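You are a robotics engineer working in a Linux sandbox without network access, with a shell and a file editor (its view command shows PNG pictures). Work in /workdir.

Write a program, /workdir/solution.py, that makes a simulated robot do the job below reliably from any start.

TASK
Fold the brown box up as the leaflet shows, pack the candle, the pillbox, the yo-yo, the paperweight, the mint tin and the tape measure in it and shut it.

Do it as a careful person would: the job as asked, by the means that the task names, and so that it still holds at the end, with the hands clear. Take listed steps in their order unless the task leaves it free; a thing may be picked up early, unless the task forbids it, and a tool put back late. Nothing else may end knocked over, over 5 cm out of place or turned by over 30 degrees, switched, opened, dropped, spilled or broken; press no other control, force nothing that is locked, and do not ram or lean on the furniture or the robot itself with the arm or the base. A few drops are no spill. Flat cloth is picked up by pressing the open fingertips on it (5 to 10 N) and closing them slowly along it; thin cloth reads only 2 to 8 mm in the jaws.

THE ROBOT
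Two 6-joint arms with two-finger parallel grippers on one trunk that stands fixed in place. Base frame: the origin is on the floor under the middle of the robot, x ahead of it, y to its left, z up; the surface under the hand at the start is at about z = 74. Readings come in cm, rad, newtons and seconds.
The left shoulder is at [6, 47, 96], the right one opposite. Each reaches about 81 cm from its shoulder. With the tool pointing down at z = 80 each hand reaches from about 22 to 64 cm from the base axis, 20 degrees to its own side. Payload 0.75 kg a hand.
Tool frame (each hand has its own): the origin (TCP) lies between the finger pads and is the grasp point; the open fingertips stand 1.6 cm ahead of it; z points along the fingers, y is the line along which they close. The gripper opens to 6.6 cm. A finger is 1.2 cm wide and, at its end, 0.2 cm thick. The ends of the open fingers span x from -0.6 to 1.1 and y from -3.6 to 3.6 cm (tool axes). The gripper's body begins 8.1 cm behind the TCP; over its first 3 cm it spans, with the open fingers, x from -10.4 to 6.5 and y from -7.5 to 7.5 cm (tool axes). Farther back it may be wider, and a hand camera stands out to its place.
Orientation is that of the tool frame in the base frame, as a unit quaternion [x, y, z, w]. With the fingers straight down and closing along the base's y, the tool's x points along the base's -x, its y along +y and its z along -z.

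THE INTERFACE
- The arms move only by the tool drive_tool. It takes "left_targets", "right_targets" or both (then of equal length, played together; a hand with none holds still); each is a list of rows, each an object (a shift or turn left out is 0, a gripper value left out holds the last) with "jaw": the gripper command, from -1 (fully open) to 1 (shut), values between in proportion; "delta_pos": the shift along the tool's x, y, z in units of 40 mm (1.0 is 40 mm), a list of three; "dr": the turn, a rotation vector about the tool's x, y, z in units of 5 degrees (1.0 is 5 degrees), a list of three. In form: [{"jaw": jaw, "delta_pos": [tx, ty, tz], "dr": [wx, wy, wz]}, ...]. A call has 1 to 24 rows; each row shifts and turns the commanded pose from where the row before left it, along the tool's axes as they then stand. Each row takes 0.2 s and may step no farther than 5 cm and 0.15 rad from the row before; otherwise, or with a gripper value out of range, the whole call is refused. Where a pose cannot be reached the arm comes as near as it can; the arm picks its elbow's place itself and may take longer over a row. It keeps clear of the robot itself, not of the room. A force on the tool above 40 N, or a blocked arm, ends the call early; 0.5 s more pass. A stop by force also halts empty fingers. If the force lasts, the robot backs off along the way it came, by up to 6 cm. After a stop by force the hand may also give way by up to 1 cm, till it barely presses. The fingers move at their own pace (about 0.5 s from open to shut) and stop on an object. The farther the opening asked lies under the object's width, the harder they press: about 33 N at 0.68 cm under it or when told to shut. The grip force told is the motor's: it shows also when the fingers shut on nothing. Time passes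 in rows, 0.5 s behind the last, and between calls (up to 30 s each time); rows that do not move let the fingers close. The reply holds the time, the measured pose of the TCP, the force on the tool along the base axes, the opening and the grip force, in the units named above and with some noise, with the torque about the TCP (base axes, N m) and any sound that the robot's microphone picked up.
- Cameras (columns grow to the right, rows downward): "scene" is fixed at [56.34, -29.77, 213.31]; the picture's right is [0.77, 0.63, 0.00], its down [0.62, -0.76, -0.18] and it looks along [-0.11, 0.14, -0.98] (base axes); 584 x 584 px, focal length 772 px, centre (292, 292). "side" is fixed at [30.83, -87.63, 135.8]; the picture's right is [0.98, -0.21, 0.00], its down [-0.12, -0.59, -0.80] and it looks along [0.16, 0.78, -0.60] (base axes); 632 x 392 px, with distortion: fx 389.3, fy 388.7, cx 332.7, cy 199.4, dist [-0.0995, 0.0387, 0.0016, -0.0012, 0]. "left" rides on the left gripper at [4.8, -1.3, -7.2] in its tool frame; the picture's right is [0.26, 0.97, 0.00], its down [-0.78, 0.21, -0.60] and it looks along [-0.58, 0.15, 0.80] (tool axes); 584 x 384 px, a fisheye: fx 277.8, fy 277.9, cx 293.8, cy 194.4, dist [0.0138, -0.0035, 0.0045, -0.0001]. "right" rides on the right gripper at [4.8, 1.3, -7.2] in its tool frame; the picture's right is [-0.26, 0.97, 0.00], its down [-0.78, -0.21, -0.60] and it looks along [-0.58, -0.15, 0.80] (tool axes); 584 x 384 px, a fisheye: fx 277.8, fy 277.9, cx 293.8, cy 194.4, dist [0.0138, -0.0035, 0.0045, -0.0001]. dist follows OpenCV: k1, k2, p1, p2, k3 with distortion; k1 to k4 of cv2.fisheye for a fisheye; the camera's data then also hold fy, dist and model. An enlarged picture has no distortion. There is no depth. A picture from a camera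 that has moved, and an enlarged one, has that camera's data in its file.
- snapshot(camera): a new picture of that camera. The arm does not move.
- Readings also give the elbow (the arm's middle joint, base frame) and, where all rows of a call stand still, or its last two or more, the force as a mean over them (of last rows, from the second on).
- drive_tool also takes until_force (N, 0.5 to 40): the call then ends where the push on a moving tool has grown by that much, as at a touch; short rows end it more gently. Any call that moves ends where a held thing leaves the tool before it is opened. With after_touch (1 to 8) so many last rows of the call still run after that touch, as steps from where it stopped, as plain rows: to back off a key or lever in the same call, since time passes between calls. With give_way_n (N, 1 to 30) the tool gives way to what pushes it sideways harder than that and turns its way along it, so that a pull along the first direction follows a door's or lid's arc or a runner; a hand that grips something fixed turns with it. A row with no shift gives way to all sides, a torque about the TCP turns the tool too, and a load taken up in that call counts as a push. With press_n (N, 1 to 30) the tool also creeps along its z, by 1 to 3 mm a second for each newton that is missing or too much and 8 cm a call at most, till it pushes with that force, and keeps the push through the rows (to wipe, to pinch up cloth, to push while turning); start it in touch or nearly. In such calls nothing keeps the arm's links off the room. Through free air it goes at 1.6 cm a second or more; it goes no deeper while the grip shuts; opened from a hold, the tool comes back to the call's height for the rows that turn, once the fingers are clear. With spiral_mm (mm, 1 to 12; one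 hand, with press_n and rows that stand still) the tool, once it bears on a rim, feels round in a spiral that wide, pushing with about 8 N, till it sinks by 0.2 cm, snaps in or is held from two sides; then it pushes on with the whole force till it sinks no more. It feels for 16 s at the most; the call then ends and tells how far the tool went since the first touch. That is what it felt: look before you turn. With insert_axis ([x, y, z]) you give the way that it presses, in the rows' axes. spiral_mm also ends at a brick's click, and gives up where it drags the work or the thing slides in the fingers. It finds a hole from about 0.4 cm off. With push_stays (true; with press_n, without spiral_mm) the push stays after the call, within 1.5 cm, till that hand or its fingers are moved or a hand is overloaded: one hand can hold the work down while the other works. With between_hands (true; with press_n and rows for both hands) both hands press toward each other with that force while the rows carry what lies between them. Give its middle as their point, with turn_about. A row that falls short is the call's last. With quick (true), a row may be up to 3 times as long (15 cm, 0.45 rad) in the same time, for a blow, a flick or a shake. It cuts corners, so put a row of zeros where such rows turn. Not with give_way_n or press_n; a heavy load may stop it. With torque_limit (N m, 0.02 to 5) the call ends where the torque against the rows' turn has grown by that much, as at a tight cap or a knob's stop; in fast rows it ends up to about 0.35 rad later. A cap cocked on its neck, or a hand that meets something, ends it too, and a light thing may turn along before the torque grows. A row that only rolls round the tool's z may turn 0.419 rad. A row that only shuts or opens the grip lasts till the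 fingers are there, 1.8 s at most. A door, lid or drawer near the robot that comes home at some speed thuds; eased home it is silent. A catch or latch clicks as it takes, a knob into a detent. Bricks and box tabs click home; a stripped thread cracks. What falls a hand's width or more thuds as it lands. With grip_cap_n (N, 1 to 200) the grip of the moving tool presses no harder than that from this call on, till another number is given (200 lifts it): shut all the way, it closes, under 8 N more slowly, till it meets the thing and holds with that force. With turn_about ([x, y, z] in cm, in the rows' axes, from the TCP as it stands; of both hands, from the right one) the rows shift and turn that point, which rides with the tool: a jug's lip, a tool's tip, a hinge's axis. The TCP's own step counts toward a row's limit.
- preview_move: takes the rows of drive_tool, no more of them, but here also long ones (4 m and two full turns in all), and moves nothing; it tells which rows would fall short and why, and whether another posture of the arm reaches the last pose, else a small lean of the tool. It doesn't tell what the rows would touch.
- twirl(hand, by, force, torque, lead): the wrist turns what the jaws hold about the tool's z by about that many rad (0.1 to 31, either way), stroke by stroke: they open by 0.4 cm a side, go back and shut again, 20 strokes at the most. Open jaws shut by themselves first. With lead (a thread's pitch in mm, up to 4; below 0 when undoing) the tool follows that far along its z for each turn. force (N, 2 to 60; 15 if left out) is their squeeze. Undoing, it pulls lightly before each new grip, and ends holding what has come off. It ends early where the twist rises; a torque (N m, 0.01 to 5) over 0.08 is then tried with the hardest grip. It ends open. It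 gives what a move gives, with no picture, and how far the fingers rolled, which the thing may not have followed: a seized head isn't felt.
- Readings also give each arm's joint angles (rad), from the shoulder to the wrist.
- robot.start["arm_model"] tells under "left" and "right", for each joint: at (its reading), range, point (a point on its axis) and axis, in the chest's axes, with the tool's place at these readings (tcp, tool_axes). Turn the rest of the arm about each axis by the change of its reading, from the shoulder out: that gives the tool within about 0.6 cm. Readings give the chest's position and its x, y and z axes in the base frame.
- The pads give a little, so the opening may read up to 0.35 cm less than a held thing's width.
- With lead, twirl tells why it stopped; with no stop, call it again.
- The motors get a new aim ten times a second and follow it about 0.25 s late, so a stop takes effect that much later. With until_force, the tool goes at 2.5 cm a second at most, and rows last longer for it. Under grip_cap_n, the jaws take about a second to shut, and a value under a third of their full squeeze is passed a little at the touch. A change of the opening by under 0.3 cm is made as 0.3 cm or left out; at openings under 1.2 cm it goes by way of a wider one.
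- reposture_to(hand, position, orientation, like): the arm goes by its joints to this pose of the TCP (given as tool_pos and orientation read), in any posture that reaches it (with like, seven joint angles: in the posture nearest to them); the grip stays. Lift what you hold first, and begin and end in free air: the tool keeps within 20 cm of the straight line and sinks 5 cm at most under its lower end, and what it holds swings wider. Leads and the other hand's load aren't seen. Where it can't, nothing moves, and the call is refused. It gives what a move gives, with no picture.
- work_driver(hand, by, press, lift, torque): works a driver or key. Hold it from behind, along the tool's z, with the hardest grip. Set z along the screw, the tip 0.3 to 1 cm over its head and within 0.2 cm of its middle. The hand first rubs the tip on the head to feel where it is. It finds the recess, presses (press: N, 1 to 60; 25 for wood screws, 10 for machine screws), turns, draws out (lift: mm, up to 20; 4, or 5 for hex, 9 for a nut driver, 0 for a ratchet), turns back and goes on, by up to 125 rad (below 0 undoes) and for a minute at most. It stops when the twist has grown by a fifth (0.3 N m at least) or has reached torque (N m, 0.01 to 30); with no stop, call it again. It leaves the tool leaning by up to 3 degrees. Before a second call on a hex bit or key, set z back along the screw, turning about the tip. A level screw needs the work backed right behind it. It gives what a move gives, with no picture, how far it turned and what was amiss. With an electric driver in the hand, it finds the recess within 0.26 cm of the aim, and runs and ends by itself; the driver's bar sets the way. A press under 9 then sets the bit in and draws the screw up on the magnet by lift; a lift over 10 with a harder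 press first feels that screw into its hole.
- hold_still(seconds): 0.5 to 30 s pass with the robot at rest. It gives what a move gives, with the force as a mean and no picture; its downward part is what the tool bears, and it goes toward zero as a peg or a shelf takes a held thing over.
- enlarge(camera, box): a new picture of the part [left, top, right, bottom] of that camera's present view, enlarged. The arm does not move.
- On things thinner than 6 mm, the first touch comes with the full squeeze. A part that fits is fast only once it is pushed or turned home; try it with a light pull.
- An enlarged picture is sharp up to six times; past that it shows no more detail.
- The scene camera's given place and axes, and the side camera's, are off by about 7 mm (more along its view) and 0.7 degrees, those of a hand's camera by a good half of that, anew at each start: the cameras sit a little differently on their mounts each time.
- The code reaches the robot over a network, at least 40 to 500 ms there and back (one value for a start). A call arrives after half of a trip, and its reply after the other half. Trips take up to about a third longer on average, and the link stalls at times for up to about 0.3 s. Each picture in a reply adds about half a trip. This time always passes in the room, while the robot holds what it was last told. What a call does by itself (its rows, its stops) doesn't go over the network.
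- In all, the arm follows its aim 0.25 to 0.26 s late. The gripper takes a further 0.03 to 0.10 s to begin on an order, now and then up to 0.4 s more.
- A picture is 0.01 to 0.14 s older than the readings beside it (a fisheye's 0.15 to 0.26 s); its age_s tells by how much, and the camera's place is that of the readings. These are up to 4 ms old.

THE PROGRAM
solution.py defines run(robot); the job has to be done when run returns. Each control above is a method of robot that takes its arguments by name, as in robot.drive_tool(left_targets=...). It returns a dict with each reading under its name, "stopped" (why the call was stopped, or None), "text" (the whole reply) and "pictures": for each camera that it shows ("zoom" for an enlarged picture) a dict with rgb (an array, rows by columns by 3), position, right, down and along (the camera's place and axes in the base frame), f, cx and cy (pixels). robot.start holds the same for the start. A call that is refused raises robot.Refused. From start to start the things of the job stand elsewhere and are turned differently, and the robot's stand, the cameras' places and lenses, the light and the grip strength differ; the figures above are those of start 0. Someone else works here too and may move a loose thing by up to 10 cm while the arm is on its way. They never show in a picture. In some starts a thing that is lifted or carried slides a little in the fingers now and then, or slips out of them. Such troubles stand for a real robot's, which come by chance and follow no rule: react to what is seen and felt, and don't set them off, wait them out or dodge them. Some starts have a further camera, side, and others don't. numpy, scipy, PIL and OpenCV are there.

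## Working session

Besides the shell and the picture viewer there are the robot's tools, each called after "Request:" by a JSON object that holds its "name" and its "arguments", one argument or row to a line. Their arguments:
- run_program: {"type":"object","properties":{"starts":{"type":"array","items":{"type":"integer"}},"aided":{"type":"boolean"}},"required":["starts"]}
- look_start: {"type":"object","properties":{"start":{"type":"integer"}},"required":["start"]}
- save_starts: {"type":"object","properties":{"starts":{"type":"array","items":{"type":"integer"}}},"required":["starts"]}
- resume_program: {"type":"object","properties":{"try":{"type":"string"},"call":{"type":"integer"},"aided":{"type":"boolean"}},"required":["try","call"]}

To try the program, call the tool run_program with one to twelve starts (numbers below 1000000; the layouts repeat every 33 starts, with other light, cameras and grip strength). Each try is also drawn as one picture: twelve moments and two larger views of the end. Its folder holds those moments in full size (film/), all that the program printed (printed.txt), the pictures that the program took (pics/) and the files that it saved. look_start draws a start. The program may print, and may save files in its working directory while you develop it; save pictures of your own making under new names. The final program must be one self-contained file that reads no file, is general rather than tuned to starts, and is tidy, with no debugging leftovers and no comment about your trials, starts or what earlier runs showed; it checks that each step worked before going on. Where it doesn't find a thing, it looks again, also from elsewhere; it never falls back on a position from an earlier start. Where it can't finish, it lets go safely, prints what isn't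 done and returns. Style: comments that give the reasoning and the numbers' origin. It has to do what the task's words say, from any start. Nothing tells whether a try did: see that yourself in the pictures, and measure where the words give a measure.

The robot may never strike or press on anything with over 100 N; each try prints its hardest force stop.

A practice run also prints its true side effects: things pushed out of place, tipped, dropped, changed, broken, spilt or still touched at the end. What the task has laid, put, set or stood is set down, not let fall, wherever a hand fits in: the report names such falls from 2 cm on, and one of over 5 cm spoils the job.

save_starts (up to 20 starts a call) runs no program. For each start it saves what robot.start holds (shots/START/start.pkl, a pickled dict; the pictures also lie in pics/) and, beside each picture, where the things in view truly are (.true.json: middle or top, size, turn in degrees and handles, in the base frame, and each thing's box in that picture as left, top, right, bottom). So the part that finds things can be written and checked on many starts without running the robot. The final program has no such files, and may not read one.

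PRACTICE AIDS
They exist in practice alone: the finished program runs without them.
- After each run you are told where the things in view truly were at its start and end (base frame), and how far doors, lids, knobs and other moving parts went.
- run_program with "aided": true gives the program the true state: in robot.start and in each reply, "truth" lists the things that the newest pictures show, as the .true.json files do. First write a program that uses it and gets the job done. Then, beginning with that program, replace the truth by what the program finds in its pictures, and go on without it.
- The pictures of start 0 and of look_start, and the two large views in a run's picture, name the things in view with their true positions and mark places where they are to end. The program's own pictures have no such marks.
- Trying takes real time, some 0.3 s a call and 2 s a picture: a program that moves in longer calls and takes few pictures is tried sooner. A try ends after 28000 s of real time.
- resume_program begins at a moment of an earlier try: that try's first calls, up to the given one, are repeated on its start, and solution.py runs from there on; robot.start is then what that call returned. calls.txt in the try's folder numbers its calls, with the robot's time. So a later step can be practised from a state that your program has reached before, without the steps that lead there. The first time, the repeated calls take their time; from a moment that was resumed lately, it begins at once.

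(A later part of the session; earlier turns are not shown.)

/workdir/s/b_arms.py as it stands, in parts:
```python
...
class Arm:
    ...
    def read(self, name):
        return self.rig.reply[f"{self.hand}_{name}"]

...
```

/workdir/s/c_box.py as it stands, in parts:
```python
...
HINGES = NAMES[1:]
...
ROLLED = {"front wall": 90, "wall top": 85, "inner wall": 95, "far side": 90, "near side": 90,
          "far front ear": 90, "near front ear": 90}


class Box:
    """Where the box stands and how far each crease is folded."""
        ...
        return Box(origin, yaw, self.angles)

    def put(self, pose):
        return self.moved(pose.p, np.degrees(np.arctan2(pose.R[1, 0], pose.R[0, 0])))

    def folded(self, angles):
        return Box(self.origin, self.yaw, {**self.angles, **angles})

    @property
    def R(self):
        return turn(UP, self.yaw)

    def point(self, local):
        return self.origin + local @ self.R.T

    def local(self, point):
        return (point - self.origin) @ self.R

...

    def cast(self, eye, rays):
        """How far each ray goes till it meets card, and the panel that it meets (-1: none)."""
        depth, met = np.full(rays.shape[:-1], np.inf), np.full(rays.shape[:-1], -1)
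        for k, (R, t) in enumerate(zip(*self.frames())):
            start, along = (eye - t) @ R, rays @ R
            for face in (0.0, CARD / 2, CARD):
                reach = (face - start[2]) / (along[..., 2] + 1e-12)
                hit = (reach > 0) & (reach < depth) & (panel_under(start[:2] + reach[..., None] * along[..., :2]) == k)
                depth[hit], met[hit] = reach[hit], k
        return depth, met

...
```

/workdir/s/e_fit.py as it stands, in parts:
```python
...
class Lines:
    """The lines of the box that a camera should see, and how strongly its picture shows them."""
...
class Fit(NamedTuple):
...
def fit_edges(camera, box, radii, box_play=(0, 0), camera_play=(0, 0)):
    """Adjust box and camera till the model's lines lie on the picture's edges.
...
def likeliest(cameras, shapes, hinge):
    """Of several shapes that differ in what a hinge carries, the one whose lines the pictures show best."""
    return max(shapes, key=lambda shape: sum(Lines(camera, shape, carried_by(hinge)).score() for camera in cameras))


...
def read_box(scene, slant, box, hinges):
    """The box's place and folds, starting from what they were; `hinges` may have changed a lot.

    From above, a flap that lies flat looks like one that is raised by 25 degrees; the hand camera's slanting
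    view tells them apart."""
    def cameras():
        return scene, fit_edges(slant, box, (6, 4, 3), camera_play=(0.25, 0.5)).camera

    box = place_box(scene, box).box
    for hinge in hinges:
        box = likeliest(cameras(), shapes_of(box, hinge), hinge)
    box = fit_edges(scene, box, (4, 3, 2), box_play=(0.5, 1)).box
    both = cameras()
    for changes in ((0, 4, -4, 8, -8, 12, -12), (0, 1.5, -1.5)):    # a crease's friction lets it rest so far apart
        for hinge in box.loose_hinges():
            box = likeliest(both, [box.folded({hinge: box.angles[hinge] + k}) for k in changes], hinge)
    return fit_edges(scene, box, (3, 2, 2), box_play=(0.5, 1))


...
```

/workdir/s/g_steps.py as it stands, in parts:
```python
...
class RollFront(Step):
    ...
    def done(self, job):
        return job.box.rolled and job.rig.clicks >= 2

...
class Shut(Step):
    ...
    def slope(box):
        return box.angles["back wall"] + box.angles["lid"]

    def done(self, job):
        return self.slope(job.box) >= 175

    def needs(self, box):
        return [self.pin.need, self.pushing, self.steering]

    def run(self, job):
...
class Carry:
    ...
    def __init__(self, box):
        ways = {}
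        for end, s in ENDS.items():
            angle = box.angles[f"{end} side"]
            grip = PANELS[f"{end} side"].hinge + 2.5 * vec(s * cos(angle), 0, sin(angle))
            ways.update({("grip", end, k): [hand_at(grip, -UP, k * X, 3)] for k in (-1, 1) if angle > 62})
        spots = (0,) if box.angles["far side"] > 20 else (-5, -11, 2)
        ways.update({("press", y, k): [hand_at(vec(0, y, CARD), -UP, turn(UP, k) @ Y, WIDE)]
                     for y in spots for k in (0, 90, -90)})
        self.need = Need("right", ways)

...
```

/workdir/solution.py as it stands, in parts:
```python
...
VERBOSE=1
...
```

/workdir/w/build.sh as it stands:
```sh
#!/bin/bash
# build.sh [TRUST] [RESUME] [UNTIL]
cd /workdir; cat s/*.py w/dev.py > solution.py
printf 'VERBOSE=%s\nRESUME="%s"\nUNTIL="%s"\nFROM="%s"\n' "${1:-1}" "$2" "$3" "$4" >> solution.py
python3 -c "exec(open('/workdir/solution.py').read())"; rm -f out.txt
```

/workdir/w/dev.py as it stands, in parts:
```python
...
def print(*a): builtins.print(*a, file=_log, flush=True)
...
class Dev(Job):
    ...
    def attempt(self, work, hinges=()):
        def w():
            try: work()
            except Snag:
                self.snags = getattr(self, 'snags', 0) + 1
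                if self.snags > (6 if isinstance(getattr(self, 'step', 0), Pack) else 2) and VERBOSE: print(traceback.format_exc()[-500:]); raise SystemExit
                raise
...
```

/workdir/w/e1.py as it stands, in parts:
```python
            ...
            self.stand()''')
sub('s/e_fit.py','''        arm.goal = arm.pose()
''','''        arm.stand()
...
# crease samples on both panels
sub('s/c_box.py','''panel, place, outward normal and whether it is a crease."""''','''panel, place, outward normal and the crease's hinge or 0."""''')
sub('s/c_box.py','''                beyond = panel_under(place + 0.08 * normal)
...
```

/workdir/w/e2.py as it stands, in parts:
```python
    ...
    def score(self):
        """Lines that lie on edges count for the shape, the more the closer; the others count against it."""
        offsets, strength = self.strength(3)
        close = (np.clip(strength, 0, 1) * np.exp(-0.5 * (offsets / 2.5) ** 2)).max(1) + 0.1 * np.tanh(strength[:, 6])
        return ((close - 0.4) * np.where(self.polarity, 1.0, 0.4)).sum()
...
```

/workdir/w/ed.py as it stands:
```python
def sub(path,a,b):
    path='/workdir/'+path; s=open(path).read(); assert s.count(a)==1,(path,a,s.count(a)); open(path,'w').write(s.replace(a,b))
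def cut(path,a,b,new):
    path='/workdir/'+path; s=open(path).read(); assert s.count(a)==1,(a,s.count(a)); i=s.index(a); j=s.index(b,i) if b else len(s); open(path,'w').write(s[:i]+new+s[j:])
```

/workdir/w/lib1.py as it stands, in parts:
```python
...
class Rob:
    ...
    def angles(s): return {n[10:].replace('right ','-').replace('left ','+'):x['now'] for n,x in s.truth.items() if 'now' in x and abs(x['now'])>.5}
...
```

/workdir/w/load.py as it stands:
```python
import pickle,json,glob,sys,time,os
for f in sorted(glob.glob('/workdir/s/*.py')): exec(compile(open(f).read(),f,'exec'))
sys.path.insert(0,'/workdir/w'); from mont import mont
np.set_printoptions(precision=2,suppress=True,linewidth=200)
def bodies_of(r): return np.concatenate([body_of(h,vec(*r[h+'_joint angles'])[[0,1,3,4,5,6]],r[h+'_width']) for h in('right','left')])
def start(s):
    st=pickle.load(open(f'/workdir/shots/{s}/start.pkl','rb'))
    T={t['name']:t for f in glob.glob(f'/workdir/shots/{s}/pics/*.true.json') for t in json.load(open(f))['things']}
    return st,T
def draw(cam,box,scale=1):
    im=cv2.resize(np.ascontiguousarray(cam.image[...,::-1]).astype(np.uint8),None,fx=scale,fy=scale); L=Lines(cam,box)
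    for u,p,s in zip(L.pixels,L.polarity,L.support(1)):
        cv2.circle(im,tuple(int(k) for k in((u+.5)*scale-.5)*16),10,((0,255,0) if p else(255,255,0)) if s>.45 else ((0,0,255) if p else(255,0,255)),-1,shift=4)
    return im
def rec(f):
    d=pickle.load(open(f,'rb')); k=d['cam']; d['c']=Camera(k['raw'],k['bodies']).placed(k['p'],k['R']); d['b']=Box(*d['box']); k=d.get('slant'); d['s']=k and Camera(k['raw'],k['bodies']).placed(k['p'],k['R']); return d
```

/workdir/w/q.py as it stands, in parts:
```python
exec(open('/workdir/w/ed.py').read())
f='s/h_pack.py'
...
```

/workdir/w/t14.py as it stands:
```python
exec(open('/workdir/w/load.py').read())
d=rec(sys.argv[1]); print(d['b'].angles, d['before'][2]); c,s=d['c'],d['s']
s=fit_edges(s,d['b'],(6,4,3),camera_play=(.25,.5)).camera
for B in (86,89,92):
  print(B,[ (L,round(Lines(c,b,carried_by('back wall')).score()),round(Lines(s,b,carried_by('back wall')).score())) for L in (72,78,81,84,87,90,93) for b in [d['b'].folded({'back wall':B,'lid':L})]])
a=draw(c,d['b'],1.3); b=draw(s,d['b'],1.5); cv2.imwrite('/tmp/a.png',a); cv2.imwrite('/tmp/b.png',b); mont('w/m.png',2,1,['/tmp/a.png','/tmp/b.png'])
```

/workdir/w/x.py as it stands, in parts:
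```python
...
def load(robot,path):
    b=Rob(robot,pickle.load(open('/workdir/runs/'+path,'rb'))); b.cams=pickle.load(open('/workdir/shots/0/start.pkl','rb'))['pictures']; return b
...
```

View /workdir/w/m.png

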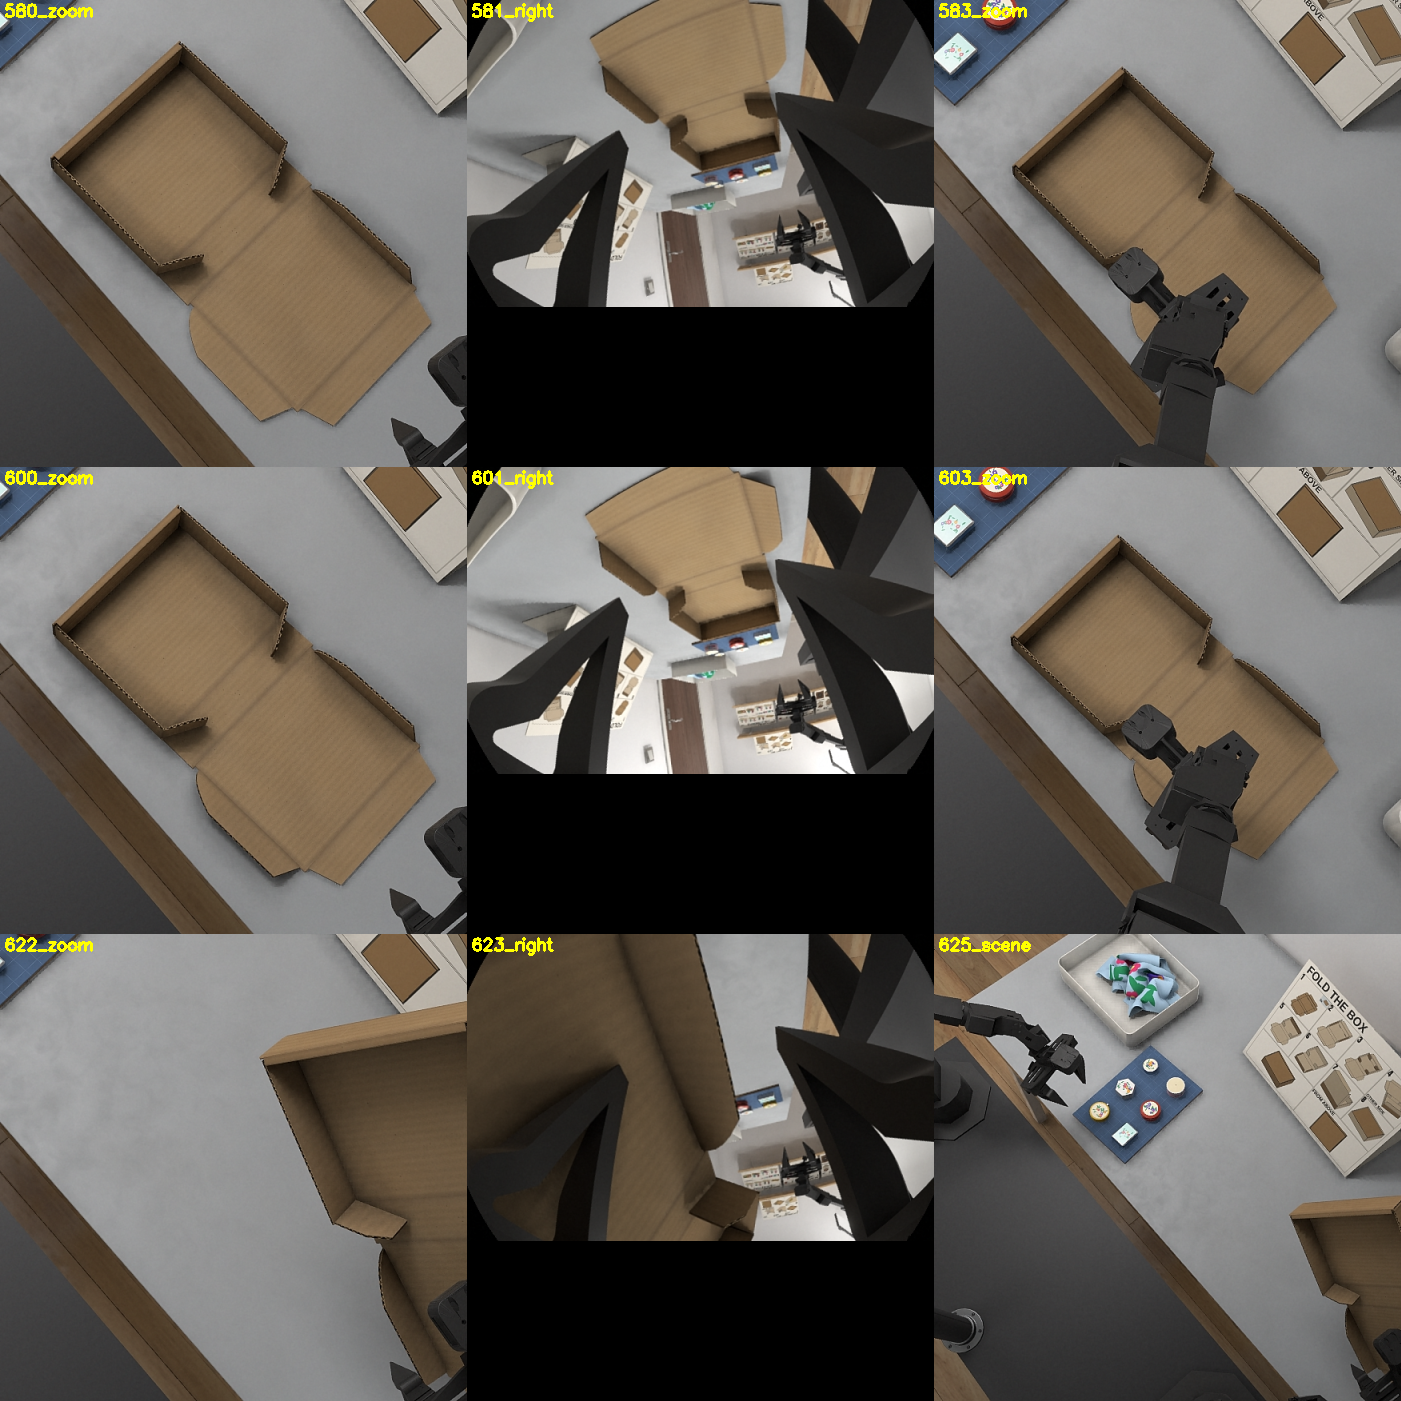

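```bash
cd /workdir; sed -i "s#mont('w/m.png',2,1,\['/tmp/a.png','/tmp/b.png'\])#mont([cv2.resize(a,None,fx=.8,fy=.8),b],'w/m.png',2)#" w/t14.py; python3 w/t14.py runs/069_start0/d040_look.pkl >/dev/null && python3 - <<'E'
import pickle
d=pickle.load(open('/workdir/runs/069_start0/d040_look.pkl','rb'))
for k in d['newest']:
    if 'box' in k and 'pill' not in k: t=d['truth'][k]; print(k,t.get('now'),t.get('pivot'),t.get('centre'))
E
tail -8 runs/069_start0/out.txt
```

```text
brown box None None [36.4, -9.7, 74.1]
brown box inside None None None
brown box wall top 85.5 [35.5, -1.0, 78.6] [35.6, -1.4, 78.7]
brown box right back ear 89.4 [27.1, -18.9, 76.5] [29.6, -18.7, 76.4]
brown box back wall 87.8 [37.2, -18.3, 74.1] [37.2, -18.4, 76.4]
brown box lid flap 87.2 [35.6, -2.2, 78.6] [35.6, -2.2, 76.7]
brown box inner wall 93.6 [35.6, -1.7, 78.7] [35.6, -1.7, 76.5]
brown box left back ear 90.2 [47.3, -17.0, 76.5] [44.8, -17.2, 76.4]
brown box front wall 89.4 [35.5, -1.1, 74.1] [35.5, -1.0, 76.4]
  look 867 t1459 [36.1 -9.6] 5 err [-0.4 -0.2  0. ] fw82/87
STEP 867 shutting the lid
     taken F89 T86 I94 B90 L69 K70 fbe92 nbe94 [0.3 0.3] tilt 0 err [-0.2 -0.1 -0.2] [0.  7.6 9.5]
     nested F89 T86 I94 B85 L76 K98 fbe89 nbe90 [0.3 0. ] tilt 0 err [-0.2 -0.1 -0.2] [0.4 5.9 8.6]
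     in F89 T86 I94 B86 L84 K100 fbe89 nbe89 [ 0.2 -0.1] tilt 0 err [-0.3 -0.2 -0.3] [0.1 6.2 6.4]
     down F89 T86 I94 B88 L92 K87 ffe90 nbe89 [ 0.2 -0.1] tilt 0 err [-0.3 -0.2 -0.3] [-0.5  8.   4.5]
     left off F89 T86 I94 B88 L92 K87 fbe90 nbe89 [ 0.2 -0.1] tilt 0 err [-0.4 -0.2 -0.3] [-0.6  8.1  7.2]
  look 911 t1566 [ 36. -10.] 6 err [-0.4 -0.3 -0.2] B92 L84 K70/87 fbe84/90 nbe82/89 nw80
```

View /workdir/w/m.png

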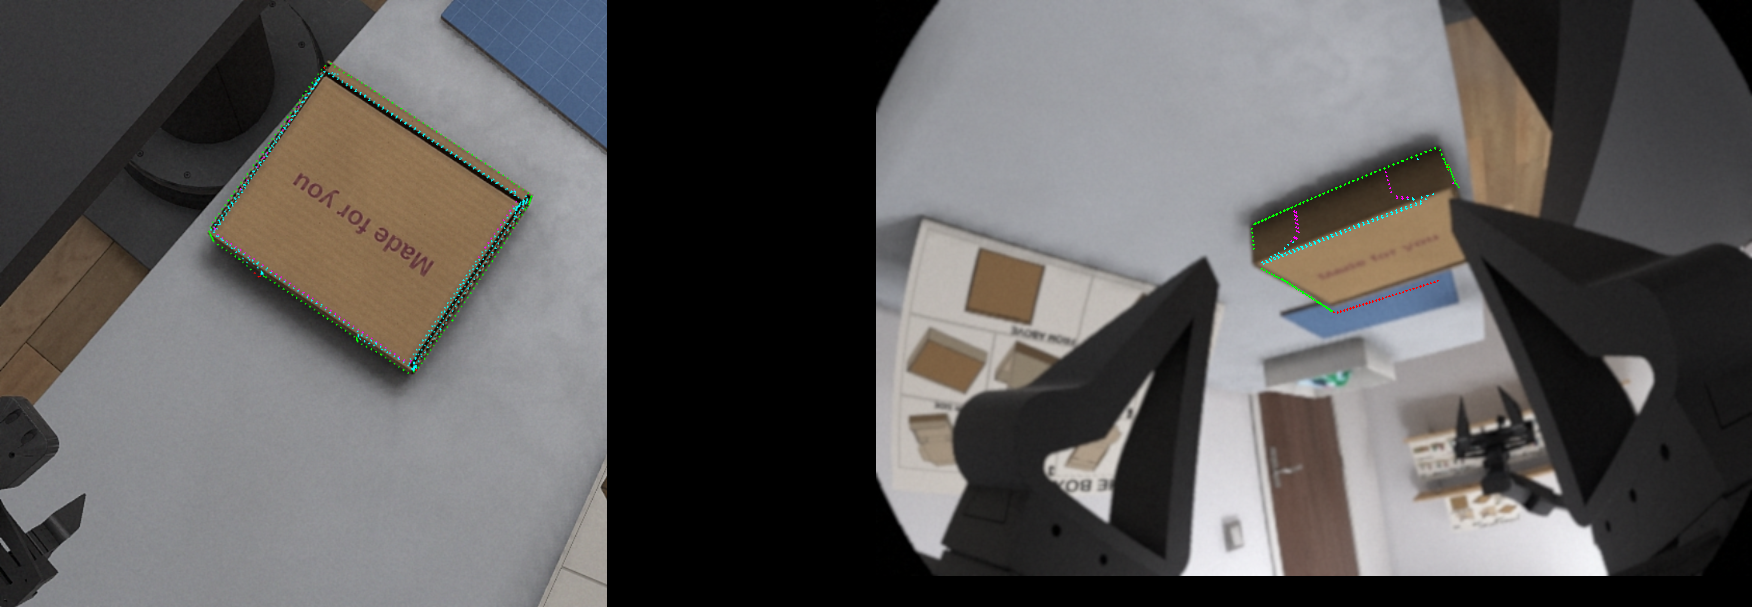

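```bash
cd /workdir; cat > w/t14.py <<'E'
exec(open('/workdir/w/load.py').read())
for f in sys.argv[1:]:
  d=rec(f); c,s0=d['c'],d['s']
  for L in (72,78,82,85,88,92):
    b=d['b'].folded({'back wall':88,'lid':L,'tuck':87+(92-L)*.9,'far wing':90,'near wing':90,'far back ear':90,'near back ear':90})
    F=fit_edges(c,b,(4,3,2),box_play=(.5,1)); S=fit_edges(s0,F.box,(6,4,3),camera_play=(.25,.5))
    print(L,F.box.origin[:2],round(F.share,2),round(Lines(c,F.box).score()),'|',round(S.share,2),round(Lines(S.camera,F.box).score()))
E
python3 w/t14.py runs/069_start0/d040_look.pkl $(ls runs/067_start0/*look.pkl | tail -1)
```

```text
72 [35.97 -9.91] 0.87 215 | 0.59 70
78 [35.97 -9.91] 0.91 232 | 0.63 79
82 [35.97 -9.91] 0.96 243 | 0.69 92
85 [35.97 -9.9 ] 0.97 248 | 0.8 112
88 [35.98 -9.91] 0.97 265 | 0.99 151
92 [35.98 -9.9 ] 0.97 271 | 0.99 142
72 [37.86 -5.  ] 0.89 212 | 0.62 71
78 [37.88 -5.01] 0.95 227 | 0.71 90
82 [37.88 -5.01] 0.96 235 | 0.72 95
85 [37.88 -5.02] 0.96 253 | 0.7 93
88 [37.87 -5.01] 0.97 259 | 0.77 112
92 [37.85 -5.01] 0.97 270 | 0.97 133
```

```bash
cd /workdir; cat > /tmp/e2.py <<'E'
exec(open('/workdir/w/ed.py').read())
sub('s/c_box.py','''          "far front ear": 90, "near front ear": 90}
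''','''          "far front ear": 90, "near front ear": 90}
# So do the walls hold all that hangs on the lid, once its tuck is in.
TUCKED = {"back wall": 88, "tuck": 88, "far wing": 90, "near wing": 90, "far back ear": 90, "near back ear": 90}
''')
cut('s/c_box.py','    @property\n    def rolled','    def cast(','''    def has(self, angles):
        return angles.items() <= self.angles.items()

    def loose_hinges(self):
        """The creases that are bent and free to swing."""
        held = HINGES if self.has(TUCKED) else ROLLED if self.has(ROLLED) else ()
        return [name for name in HINGES if self.angles[name] > 4 and name not in held]

''')
sub('s/e_fit.py','''    box = fit_edges(scene, box, (4, 3, 2), box_play=(0.5, 1)).box
''','''    if "back wall" in hinges and box.angles["lid"] > 60:
        for _ in range(2):      # the slanting view is set anew by the first choice
            box = likeliest(cameras(), [box] + [box.folded({**TUCKED, "lid": k}) for k in range(76, 93, 4)], "floor")
    box = fit_edges(scene, box, (4, 3, 2), box_play=(0.5, 1)).box
''')
s=open('/workdir/s/g_steps.py').read().replace('job.box.rolled','job.box.has(ROLLED)').replace('box.rolled','box.has(ROLLED)'); open('/workdir/s/g_steps.py','w').write(s)
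sub('s/g_steps.py','''        return self.slope(job.box) >= 175
''','''        return self.slope(job.box) >= 175

    def will_do(self, job):
        return self.slope(job.box) >= 171
''')
E
python3 /tmp/e2.py; grep -n "rolled" s/*.py w/dev.py w/mock.py | grep -v "#"; sed -n '/def done(self, job):$/,+8p' s/g_steps.py | grep -A8 "clicks >= 2" | head -12; cat > w/t14.py <<'E'
exec(open('/workdir/w/load.py').read())
for f in sys.argv[1:]:
  d=rec(f); t=time.time(); F=read_box(d['c'],d['s'],Box(*d['before']),d['hinges']); print({k:F.box.angles[k] for k in('back wall','lid','tuck')},F.share,time.time()-t)
E
python3 w/t14.py runs/069_start0/d040_look.pkl $(ls runs/067_start0/*look.pkl | tail -1) $(ls runs/066_start0/*look.pkl | tail -1)
```

```text
        return job.box.has(ROLLED) and job.rig.clicks >= 2

    def will_do(self, job):
        return job.box.has(ROLLED)

    def needs(self, box):
        return [self.need] if box.has(ROLLED) else [self.holding, self.need]

    def done(self, job):
{'back wall': 88, 'lid': 88, 'tuck': 88} 0.9690721649484536 7.885503530502319
{'back wall': 88, 'lid': 92, 'tuck': 88} 0.9682539682539683 7.457479000091553
{'back wall': 51, 'lid': 42, 'tuck': 77.0} 0.9841269841269841 7.7855048179626465
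```

```bash
cd /workdir; cat > /tmp/e3.py <<'E'
exec(open('/workdir/w/ed.py').read())
sub('s/g_steps.py','''        spots = (0,) if box.angles["far side"] > 20 else (-5, -11, 2)
''','''        spots = () if box.has(ROLLED) else (0,) if box.angles["far side"] > 20 else (-5, -11, 2)
''')
sub('w/dev.py',"else 2) and VERBOSE:","else 2) and VERBOSE > 1:")
E
python3 /tmp/e3.py; w/build.sh 1 "" "" ""; python3 w/mock.py 1 | cut -c1-300
```

```text
1 t1269 n521 cpu16 cal>(41,-13,-4) Earfei>(37,-17,-4) RollFriis>(41,-11,-4) BackEatbe>(41,-11,12) Shutstl>(41,-6,12) maxpitch 10 | BAD  | GAP RollFriis:-2.5
```

Request:
{"name": "run_program", "arguments": {
  "starts": [4,9,15,17],
  "aided": true
}}

```text
start 4: the program ran to its end; ended at 1899 s after 1093 calls; force stops 4, the hardest at 40 N; side effects: none; picture: runs/071_start4/film.png
truly, at the start (base frame, cm): brown box middle [40.2, -18.7, 74.1], turned -160.0 degrees; candle middle [33.9, 16.7, 76.2], turned -84.0 degrees; brown box inside top [40.3, -18.9, 74.3], turned -160.0 degrees; pillbox middle [34.9, 7.7, 75.8], turned -84.0 degrees; yo-yo middle [42.9, 17.6, 76.2], turned -84.0 degrees; paperweight middle [43.9, 8.7, 75.9], turned -84.0 degrees; mint tin middle [51.8, 18.6, 75.7], turned -84.0 degrees; tape measure middle [52.6, 9.6, 75.7], turned -84.0 degrees; blue kit board middle [43.4, 13.2, 74.4], turned -84.0 degrees; brown box inner wall middle [34.9, -3.6, 74.1], turned to 0.0 degrees (shut 90.0, open 0.0); brown box left front ear middle [48.2, -4.1, 74.1], turned to -0.0 degrees (shut 90.0, open 0.0); brown box wall top middle [35.7, -6.0, 74.1], turned to -0.0 degrees (shut 90.0, open 0.0); brown box front wall middle [36.6, -8.5, 74.1], turned to -0.0 degrees (shut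 90.0, open 0.0); brown box right front ear middle [24.8, -12.4, 74.1], turned to -0.0 degrees (shut 90.0, open 0.0); brown box right side middle [28.5, -22.9, 74.1], turned to 0.0 degrees (shut 90.0, open 0.0); brown box left side middle [51.9, -14.6, 74.1], turned to 0.0 degrees (shut 90.0, open 0.0)
truly, at the end (base frame, cm): brown box middle [38.6, -9.2, 74.1], turned -163.0 degrees; candle middle [39.8, -13.0, 75.6], turned -51.0 degrees; brown box inside top [38.7, -9.4, 74.3], turned -163.0 degrees; pillbox middle [31.6, -8.4, 75.2], turned 39.0 degrees; paperweight middle [34.2, -14.3, 75.3], turned -42.0 degrees; mint tin middle [45.0, -10.5, 75.1], turned -72.0 degrees; tape measure middle [42.9, -4.8, 75.2], turned -81.0 degrees; blue kit board middle [43.4, 13.2, 74.4], turned -84.0 degrees; brown box wall top middle [36.2, -1.3, 78.7], turned to 81.0 degrees (shut 90.0, open 0.0); brown box right lid wing middle [31.4, -18.9, 85.3], turned to 90.3 degrees (shut 90.0, open 0.0); brown box front wall middle [36.1, -0.9, 76.4], turned to 89.4 degrees (shut 90.0, open 0.0); brown box inner wall middle [36.3, -1.6, 76.5], turned to 98.0 degrees (shut 90.0, open 0.0); brown box left front ear middle [43.2, 0.9, 76.5], turned to 89.6 degrees (shut 90.0, open 0.0); brown box right front ear middle [29.3, -3.4, 76.3], turned to 89.6 degrees (shut 90.0, open 0.0); brown box lid middle [41.2, -17.7, 85.5], turned to 54.8 degrees (shut 90.0, open 0.0); brown box right back ear middle [33.7, -19.1, 76.3], turned to 96.8 degrees (shut 90.0, open 0.0)
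truly, parts that move: brown box inner wall turns from 90 (shut) to 0 (open) degrees: 0 at the start, -0.8 to 105 on the way, 98 at the end; brown box left front ear turns from 90 (shut) to 0 (open) degrees: -0 at the start, -30 to 125.4 on the way, 89.6 at the end; brown box wall top turns from 90 (shut) to 0 (open) degrees: -0 at the start, -0 to 98.4 on the way, 81 at the end; brown box front wall turns from 90 (shut) to 0 (open) degrees: -0 at the start, -0.1 to 93.2 on the way, 89.4 at the end; brown box right front ear turns from 90 (shut) to 0 (open) degrees: -0 at the start, -32.5 to 128.1 on the way, 89.6 at the end; brown box right side turns from 90 (shut) to 0 (open) degrees: 0 at the start, 0 to 147.9 on the way, 91.1 at the end; brown box left side turns from 90 (shut) to 0 (open) degrees: 0 at the start, 0 to 147.3 on the way, 88.8 at the end; brown box back wall turns from 90 (shut) to 0 (open) degrees: -0 at the start, -0.4 to 90.8 on the way, 53.2 at the end

start 9: the program ran to its end; ended at 350 s after 216 calls; force stops 0; side effects: none; picture: runs/071_start9/film.png
truly, at the start (base frame, cm): brown box middle [41.6, -8.2, 74.1], turned 150.0 degrees; candle middle [41.6, 26.7, 76.2], turned -88.0 degrees; brown box inside top [41.5, -8.3, 74.3], turned 150.0 degrees; pillbox middle [42.0, 17.7, 75.8], turned -88.0 degrees; yo-yo middle [50.6, 27.0, 76.2], turned -88.0 degrees; paperweight middle [51.0, 18.0, 75.9], turned -88.0 degrees; mint tin middle [59.6, 27.3, 75.7], turned -88.0 degrees; tape measure middle [59.7, 18.3, 75.7], turned -88.0 degrees; brown box right side middle [30.9, -1.9, 74.1], turned to 0.0 degrees (shut 90.0, open 0.0); brown box right back ear middle [25.4, -11.3, 74.1], turned to 0.0 degrees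 (shut 90.0, open 0.0); brown box right front ear middle [36.6, 7.7, 74.1], turned to -0.0 degrees (shut 90.0, open 0.0); brown box back wall middle [36.0, -17.6, 74.1], turned to -0.0 degrees (shut 90.0, open 0.0); brown box front wall middle [47.1, 1.2, 74.1], turned to -0.0 degrees (shut 90.0, open 0.0); brown box wall top middle [48.4, 3.4, 74.1], turned to -0.0 degrees (shut 90.0, open 0.0); brown box right lid wing middle [20.8, -21.0, 74.1], turned to 0.0 degrees (shut 90.0, open 0.0); brown box inner wall middle [49.7, 5.6, 74.1], turned to 0.0 degrees (shut 90.0, open 0.0)
truly, at the end (base frame, cm): brown box middle [44.6, -13.1, 74.2], turned 149.0 degrees; candle middle [41.6, 26.7, 76.2], turned -88.0 degrees; brown box inside top [44.5, -13.2, 74.3], turned 149.0 degrees; pillbox middle [42.0, 17.7, 75.8], turned -88.0 degrees; yo-yo middle [50.6, 27.0, 76.2], turned -88.0 degrees; paperweight middle [51.0, 18.0, 75.9], turned -88.0 degrees; mint tin middle [59.6, 27.3, 75.7], turned -88.0 degrees; tape measure middle [59.7, 18.3, 75.7], turned -88.0 degrees; brown box left lid wing middle [43.2, -37.5, 74.2], turned to 0.0 degrees (shut 90.0, open 0.0); brown box lid flap middle [28.4, -39.9, 74.1], turned to 0.0 degrees (shut 90.0, open 0.0); brown box lid middle [33.5, -31.4, 74.1], turned to 0.0 degrees (shut 90.0, open 0.0); brown box left back ear middle [49.6, -28.8, 74.2], turned to 0.1 degrees (shut 90.0, open 0.0); blue kit board middle [50.8, 22.5, 74.4], turned -88.0 degrees; brown box right front ear middle [39.7, 2.9, 74.2], turned to 0.0 degrees (shut 90.0, open 0.0); yellow t-shirt middle [62.1, -63.1, 77.8], its own corners (two of the hem, then the upper outer ends) [[52.5, -66.3, 74.7], [61.7, -66.6, 74.5], [69.0, -70.3, 74.8], [58.7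, -53.6, 74.5]], the middle of its top edge [71.6, -59.1, 75.5], 23% lying open; brown box back wall middle [38.9, -22.5, 74.1], turned to -0.0 degrees (shut 90.0, open 0.0)
truly, parts that move: brown box right side turns from 90 (shut) to 0 (open) degrees: 0 at the start, 0 to 0 on the way, 0 at the end; brown box right back ear turns from 90 (shut) to 0 (open) degrees: 0 at the start, 0 to 0 on the way, 0 at the end; brown box right front ear turns from 90 (shut) to 0 (open) degrees: -0 at the start, -0 to -0 on the way, 0 at the end; brown box back wall turns from 90 (shut) to 0 (open) degrees: -0 at the start, -0 to -0 on the way, -0 at the end; brown box front wall turns from 90 (shut) to 0 (open) degrees: -0 at the start, -0 to -0 on the way, 0 at the end; brown box wall top turns from 90 (shut) to 0 (open) degrees: -0 at the start, -0 to -0 on the way, -0 at the end; brown box right lid wing turns from 90 (shut) to 0 (open) degrees: 0 at the start, 0 to 0 on the way, -0 at the end; brown box inner wall turns from 90 (shut) to 0 (open) degrees: 0 at the start, 0 to 0 on the way, -0 at the end

start 15: the program ran to its end; ended at 1762 s after 1032 calls; force stops 1, the hardest at 40 N; side effects: none; picture: runs/071_start15/film.png
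truly, at the start (base frame, cm): brown box middle [47.0, -21.6, 74.1], turned -176.0 degrees; candle middle [45.8, 27.4, 76.2], turned -176.0 degrees; brown box inside top [47.0, -21.8, 74.3], turned -176.0 degrees; pillbox middle [36.9, 26.7, 75.8], turned -176.0 degrees; yo-yo middle [46.5, 18.4, 76.2], turned -176.0 degrees; paperweight middle [37.5, 17.7, 75.9], turned -176.0 degrees; mint tin middle [47.2, 9.4, 75.7], turned -176.0 degrees; tape measure middle [38.2, 9.0, 75.7], turned -176.0 degrees; brown box right front ear middle [33.9, -11.3, 74.1], turned to -0.0 degrees (shut 90.0, open 0.0); blue kit board middle [42.0, 18.0, 74.4], turned -176.0 degrees; brown box right side middle [34.6, -22.5, 74.1], turned to 0.0 degrees (shut 90.0, open 0.0); brown box wall top middle [46.1, -8.1, 74.1], turned to -0.0 degrees (shut 90.0, open 0.0); brown box front wall middle [46.3, -10.7, 74.1], turned to -0.0 degrees (shut 90.0, open 0.0); brown box inner wall middle [45.9, -5.6, 74.1], turned to 0.0 degrees (shut 90.0, open 0.0); brown box right back ear middle [35.4, -33.3, 74.1], turned to 0.0 degrees (shut 90.0, open 0.0); brown box left front ear middle [58.6, -9.6, 74.1], turned to -0.0 degrees (shut 90.0, open 0.0)
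truly, at the end (base frame, cm): brown box middle [39.8, -8.9, 74.1], turned -173.0 degrees; candle middle [40.4, -12.8, 75.6], turned 135.0 degrees; brown box inside top [39.8, -9.1, 74.3], turned -173.0 degrees; pillbox middle [33.0, -6.8, 75.2], turned -125.0 degrees; yo-yo middle [38.6, -6.2, 75.6], turned 162.0 degrees; paperweight middle [34.7, -12.7, 75.3], turned 127.0 degrees; mint tin middle [46.0, -11.3, 75.1], turned 97.0 degrees; tape measure middle [45.9, -5.2, 75.2], turned 162.0 degrees; blue kit board middle [42.0, 18.0, 74.4], turned -176.0 degrees; brown box right back ear middle [33.3, -18.2, 76.4], turned to 89.4 degrees (shut 90.0, open 0.0); brown box back wall middle [40.9, -17.6, 76.4], turned to 87.1 degrees (shut 90.0, open 0.0); brown box wall top middle [38.7, -0.6, 78.7], turned to 81.0 degrees (shut 90.0, open 0.0); brown box right front ear middle [31.5, -1.6, 76.4], turned to 89.6 degrees (shut 90.0, open 0.0); brown box left back ear middle [48.4, -16.2, 76.4], turned to 89.3 degrees (shut 90.0, open 0.0); brown box front wall middle [38.7, -0.3, 76.4], turned to 89.4 degrees (shut 90.0, open 0.0); brown box inner wall middle [38.8, -1.0, 76.5], turned to 98.0 degrees (shut 90.0, open 0.0)
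truly, parts that move: brown box right front ear turns from 90 (shut) to 0 (open) degrees: -0 at the start, -30.1 to 135.1 on the way, 89.6 at the end; brown box right side turns from 90 (shut) to 0 (open) degrees: 0 at the start, 0 to 146.8 on the way, 89.7 at the end; brown box wall top turns from 90 (shut) to 0 (open) degrees: -0 at the start, -0.1 to 98.5 on the way, 81 at the end; brown box front wall turns from 90 (shut) to 0 (open) degrees: -0 at the start, -0.3 to 93 on the way, 89.4 at the end; brown box inner wall turns from 90 (shut) to 0 (open) degrees: 0 at the start, -0.6 to 108.1 on the way, 98 at the end; brown box right back ear turns from 90 (shut) to 0 (open) degrees: 0 at the start, -30 to 172 on the way, 89.4 at the end; brown box left front ear turns from 90 (shut) to 0 (open) degrees: -0 at the start, -24.3 to 123.6 on the way, 89.6 at the end; brown box right lid wing turns from 90 (shut) to 0 (open) degrees: 0 at the start, 0 to 165.7 on the way, 90.4 at the end

start 17: the program ran to its end; ended at 583 s after 340 calls; force stops 0; side effects: none; picture: runs/071_start17/film.png
truly, at the start (base frame, cm): brown box middle [44.5, -6.4, 74.1], turned 171.0 degrees; candle middle [41.1, 40.5, 76.2], turned 176.0 degrees; brown box inside top [44.4, -6.5, 74.3], turned 171.0 degrees; pillbox middle [32.1, 41.1, 75.8], turned 176.0 degrees; yo-yo middle [40.5, 31.5, 76.2], turned 176.0 degrees; paperweight middle [31.6, 32.1, 75.9], turned 176.0 degrees; mint tin middle [40.0, 22.5, 75.7], turned 176.0 degrees; tape measure middle [31.0, 23.3, 75.7], turned 176.0 degrees; brown box right front ear middle [33.9, 6.6, 74.1], turned to -0.0 degrees (shut 90.0, open 0.0); brown box right side middle [32.2, -4.5, 74.1], turned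 to 0.0 degrees (shut 90.0, open 0.0); brown box front wall middle [46.1, 4.4, 74.1], turned to -0.0 degrees (shut 90.0, open 0.0); brown box wall top middle [46.5, 7.0, 74.1], turned to -0.0 degrees (shut 90.0, open 0.0); brown box inner wall middle [46.9, 9.5, 74.1], turned to 0.0 degrees (shut 90.0, open 0.0); blue kit board middle [36.1, 31.8, 74.4], turned 176.0 degrees; brown box right back ear middle [30.6, -15.2, 74.1], turned to 0.0 degrees (shut 90.0, open 0.0); brown box back wall middle [42.8, -17.2, 74.1], turned to -0.0 degrees (shut 90.0, open 0.0)
truly, at the end (base frame, cm): brown box middle [42.0, -9.9, 74.2], turned 172.0 degrees; candle middle [41.1, 40.5, 76.2], turned 176.0 degrees; brown box inside top [42.0, -10.1, 74.3], turned 172.0 degrees; pillbox middle [32.1, 41.1, 75.8], turned 176.0 degrees; yo-yo middle [40.5, 31.5, 76.2], turned 176.0 degrees; paperweight middle [31.6, 32.1, 75.9], turned 176.0 degrees; mint tin middle [40.0, 22.5, 75.7], turned 176.0 degrees; tape measure middle [31.0, 23.3, 75.7], turned 176.0 degrees; brown box lid flap middle [37.6, -40.9, 74.2], turned to 0.0 degrees (shut 90.0, open 0.0); brown box lid middle [39.0, -31.0, 74.1], turned to -0.0 degrees (shut 90.0, open 0.0); blue kit board middle [36.1, 31.8, 74.4], turned 176.0 degrees; brown box right lid wing middle [27.7, -29.7, 74.2], turned to 0.0 degrees (shut 90.0, open 0.0); brown box left lid wing middle [50.3, -32.9, 74.2], turned to 0.0 degrees (shut 90.0, open 0.0); brown box back wall middle [40.5, -20.7, 74.2], turned to 0.0 degrees (shut 90.0, open 0.0); brown box right back ear middle [30.2, -19.2, 76.4], turned to 9.7 degrees (shut 90.0, open 0.0); brown box left back ear middle [50.9, -22.1, 76.4], turned to -0.7 degrees (shut 90.0, open 0.0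)
truly, parts that move: brown box right front ear turns from 90 (shut) to 0 (open) degrees: -0 at the start, -18.2 to 135.3 on the way, 68.2 at the end; brown box right side turns from 90 (shut) to 0 (open) degrees: 0 at the start, 0 to 142.8 on the way, 72.3 at the end; brown box front wall turns from 90 (shut) to 0 (open) degrees: -0 at the start, -0 to 0.8 on the way, 0.3 at the end; brown box wall top turns from 90 (shut) to 0 (open) degrees: -0 at the start, -0 to 0.4 on the way, 0.4 at the end; brown box inner wall turns from 90 (shut) to 0 (open) degrees: 0 at the start, 0 to 0.3 on the way, 0.3 at the end; brown box right back ear turns from 90 (shut) to 0 (open) degrees: 0 at the start, -18.1 to 23.8 on the way, 9.7 at the end; brown box back wall turns from 90 (shut) to 0 (open) degrees: -0 at the start, -1.5 to 0.1 on the way, 0 at the end; brown box lid turns from 90 (shut) to 0 (open) degrees: 0 at the start, 0 to 0.1 on the way, -0 at the end
```

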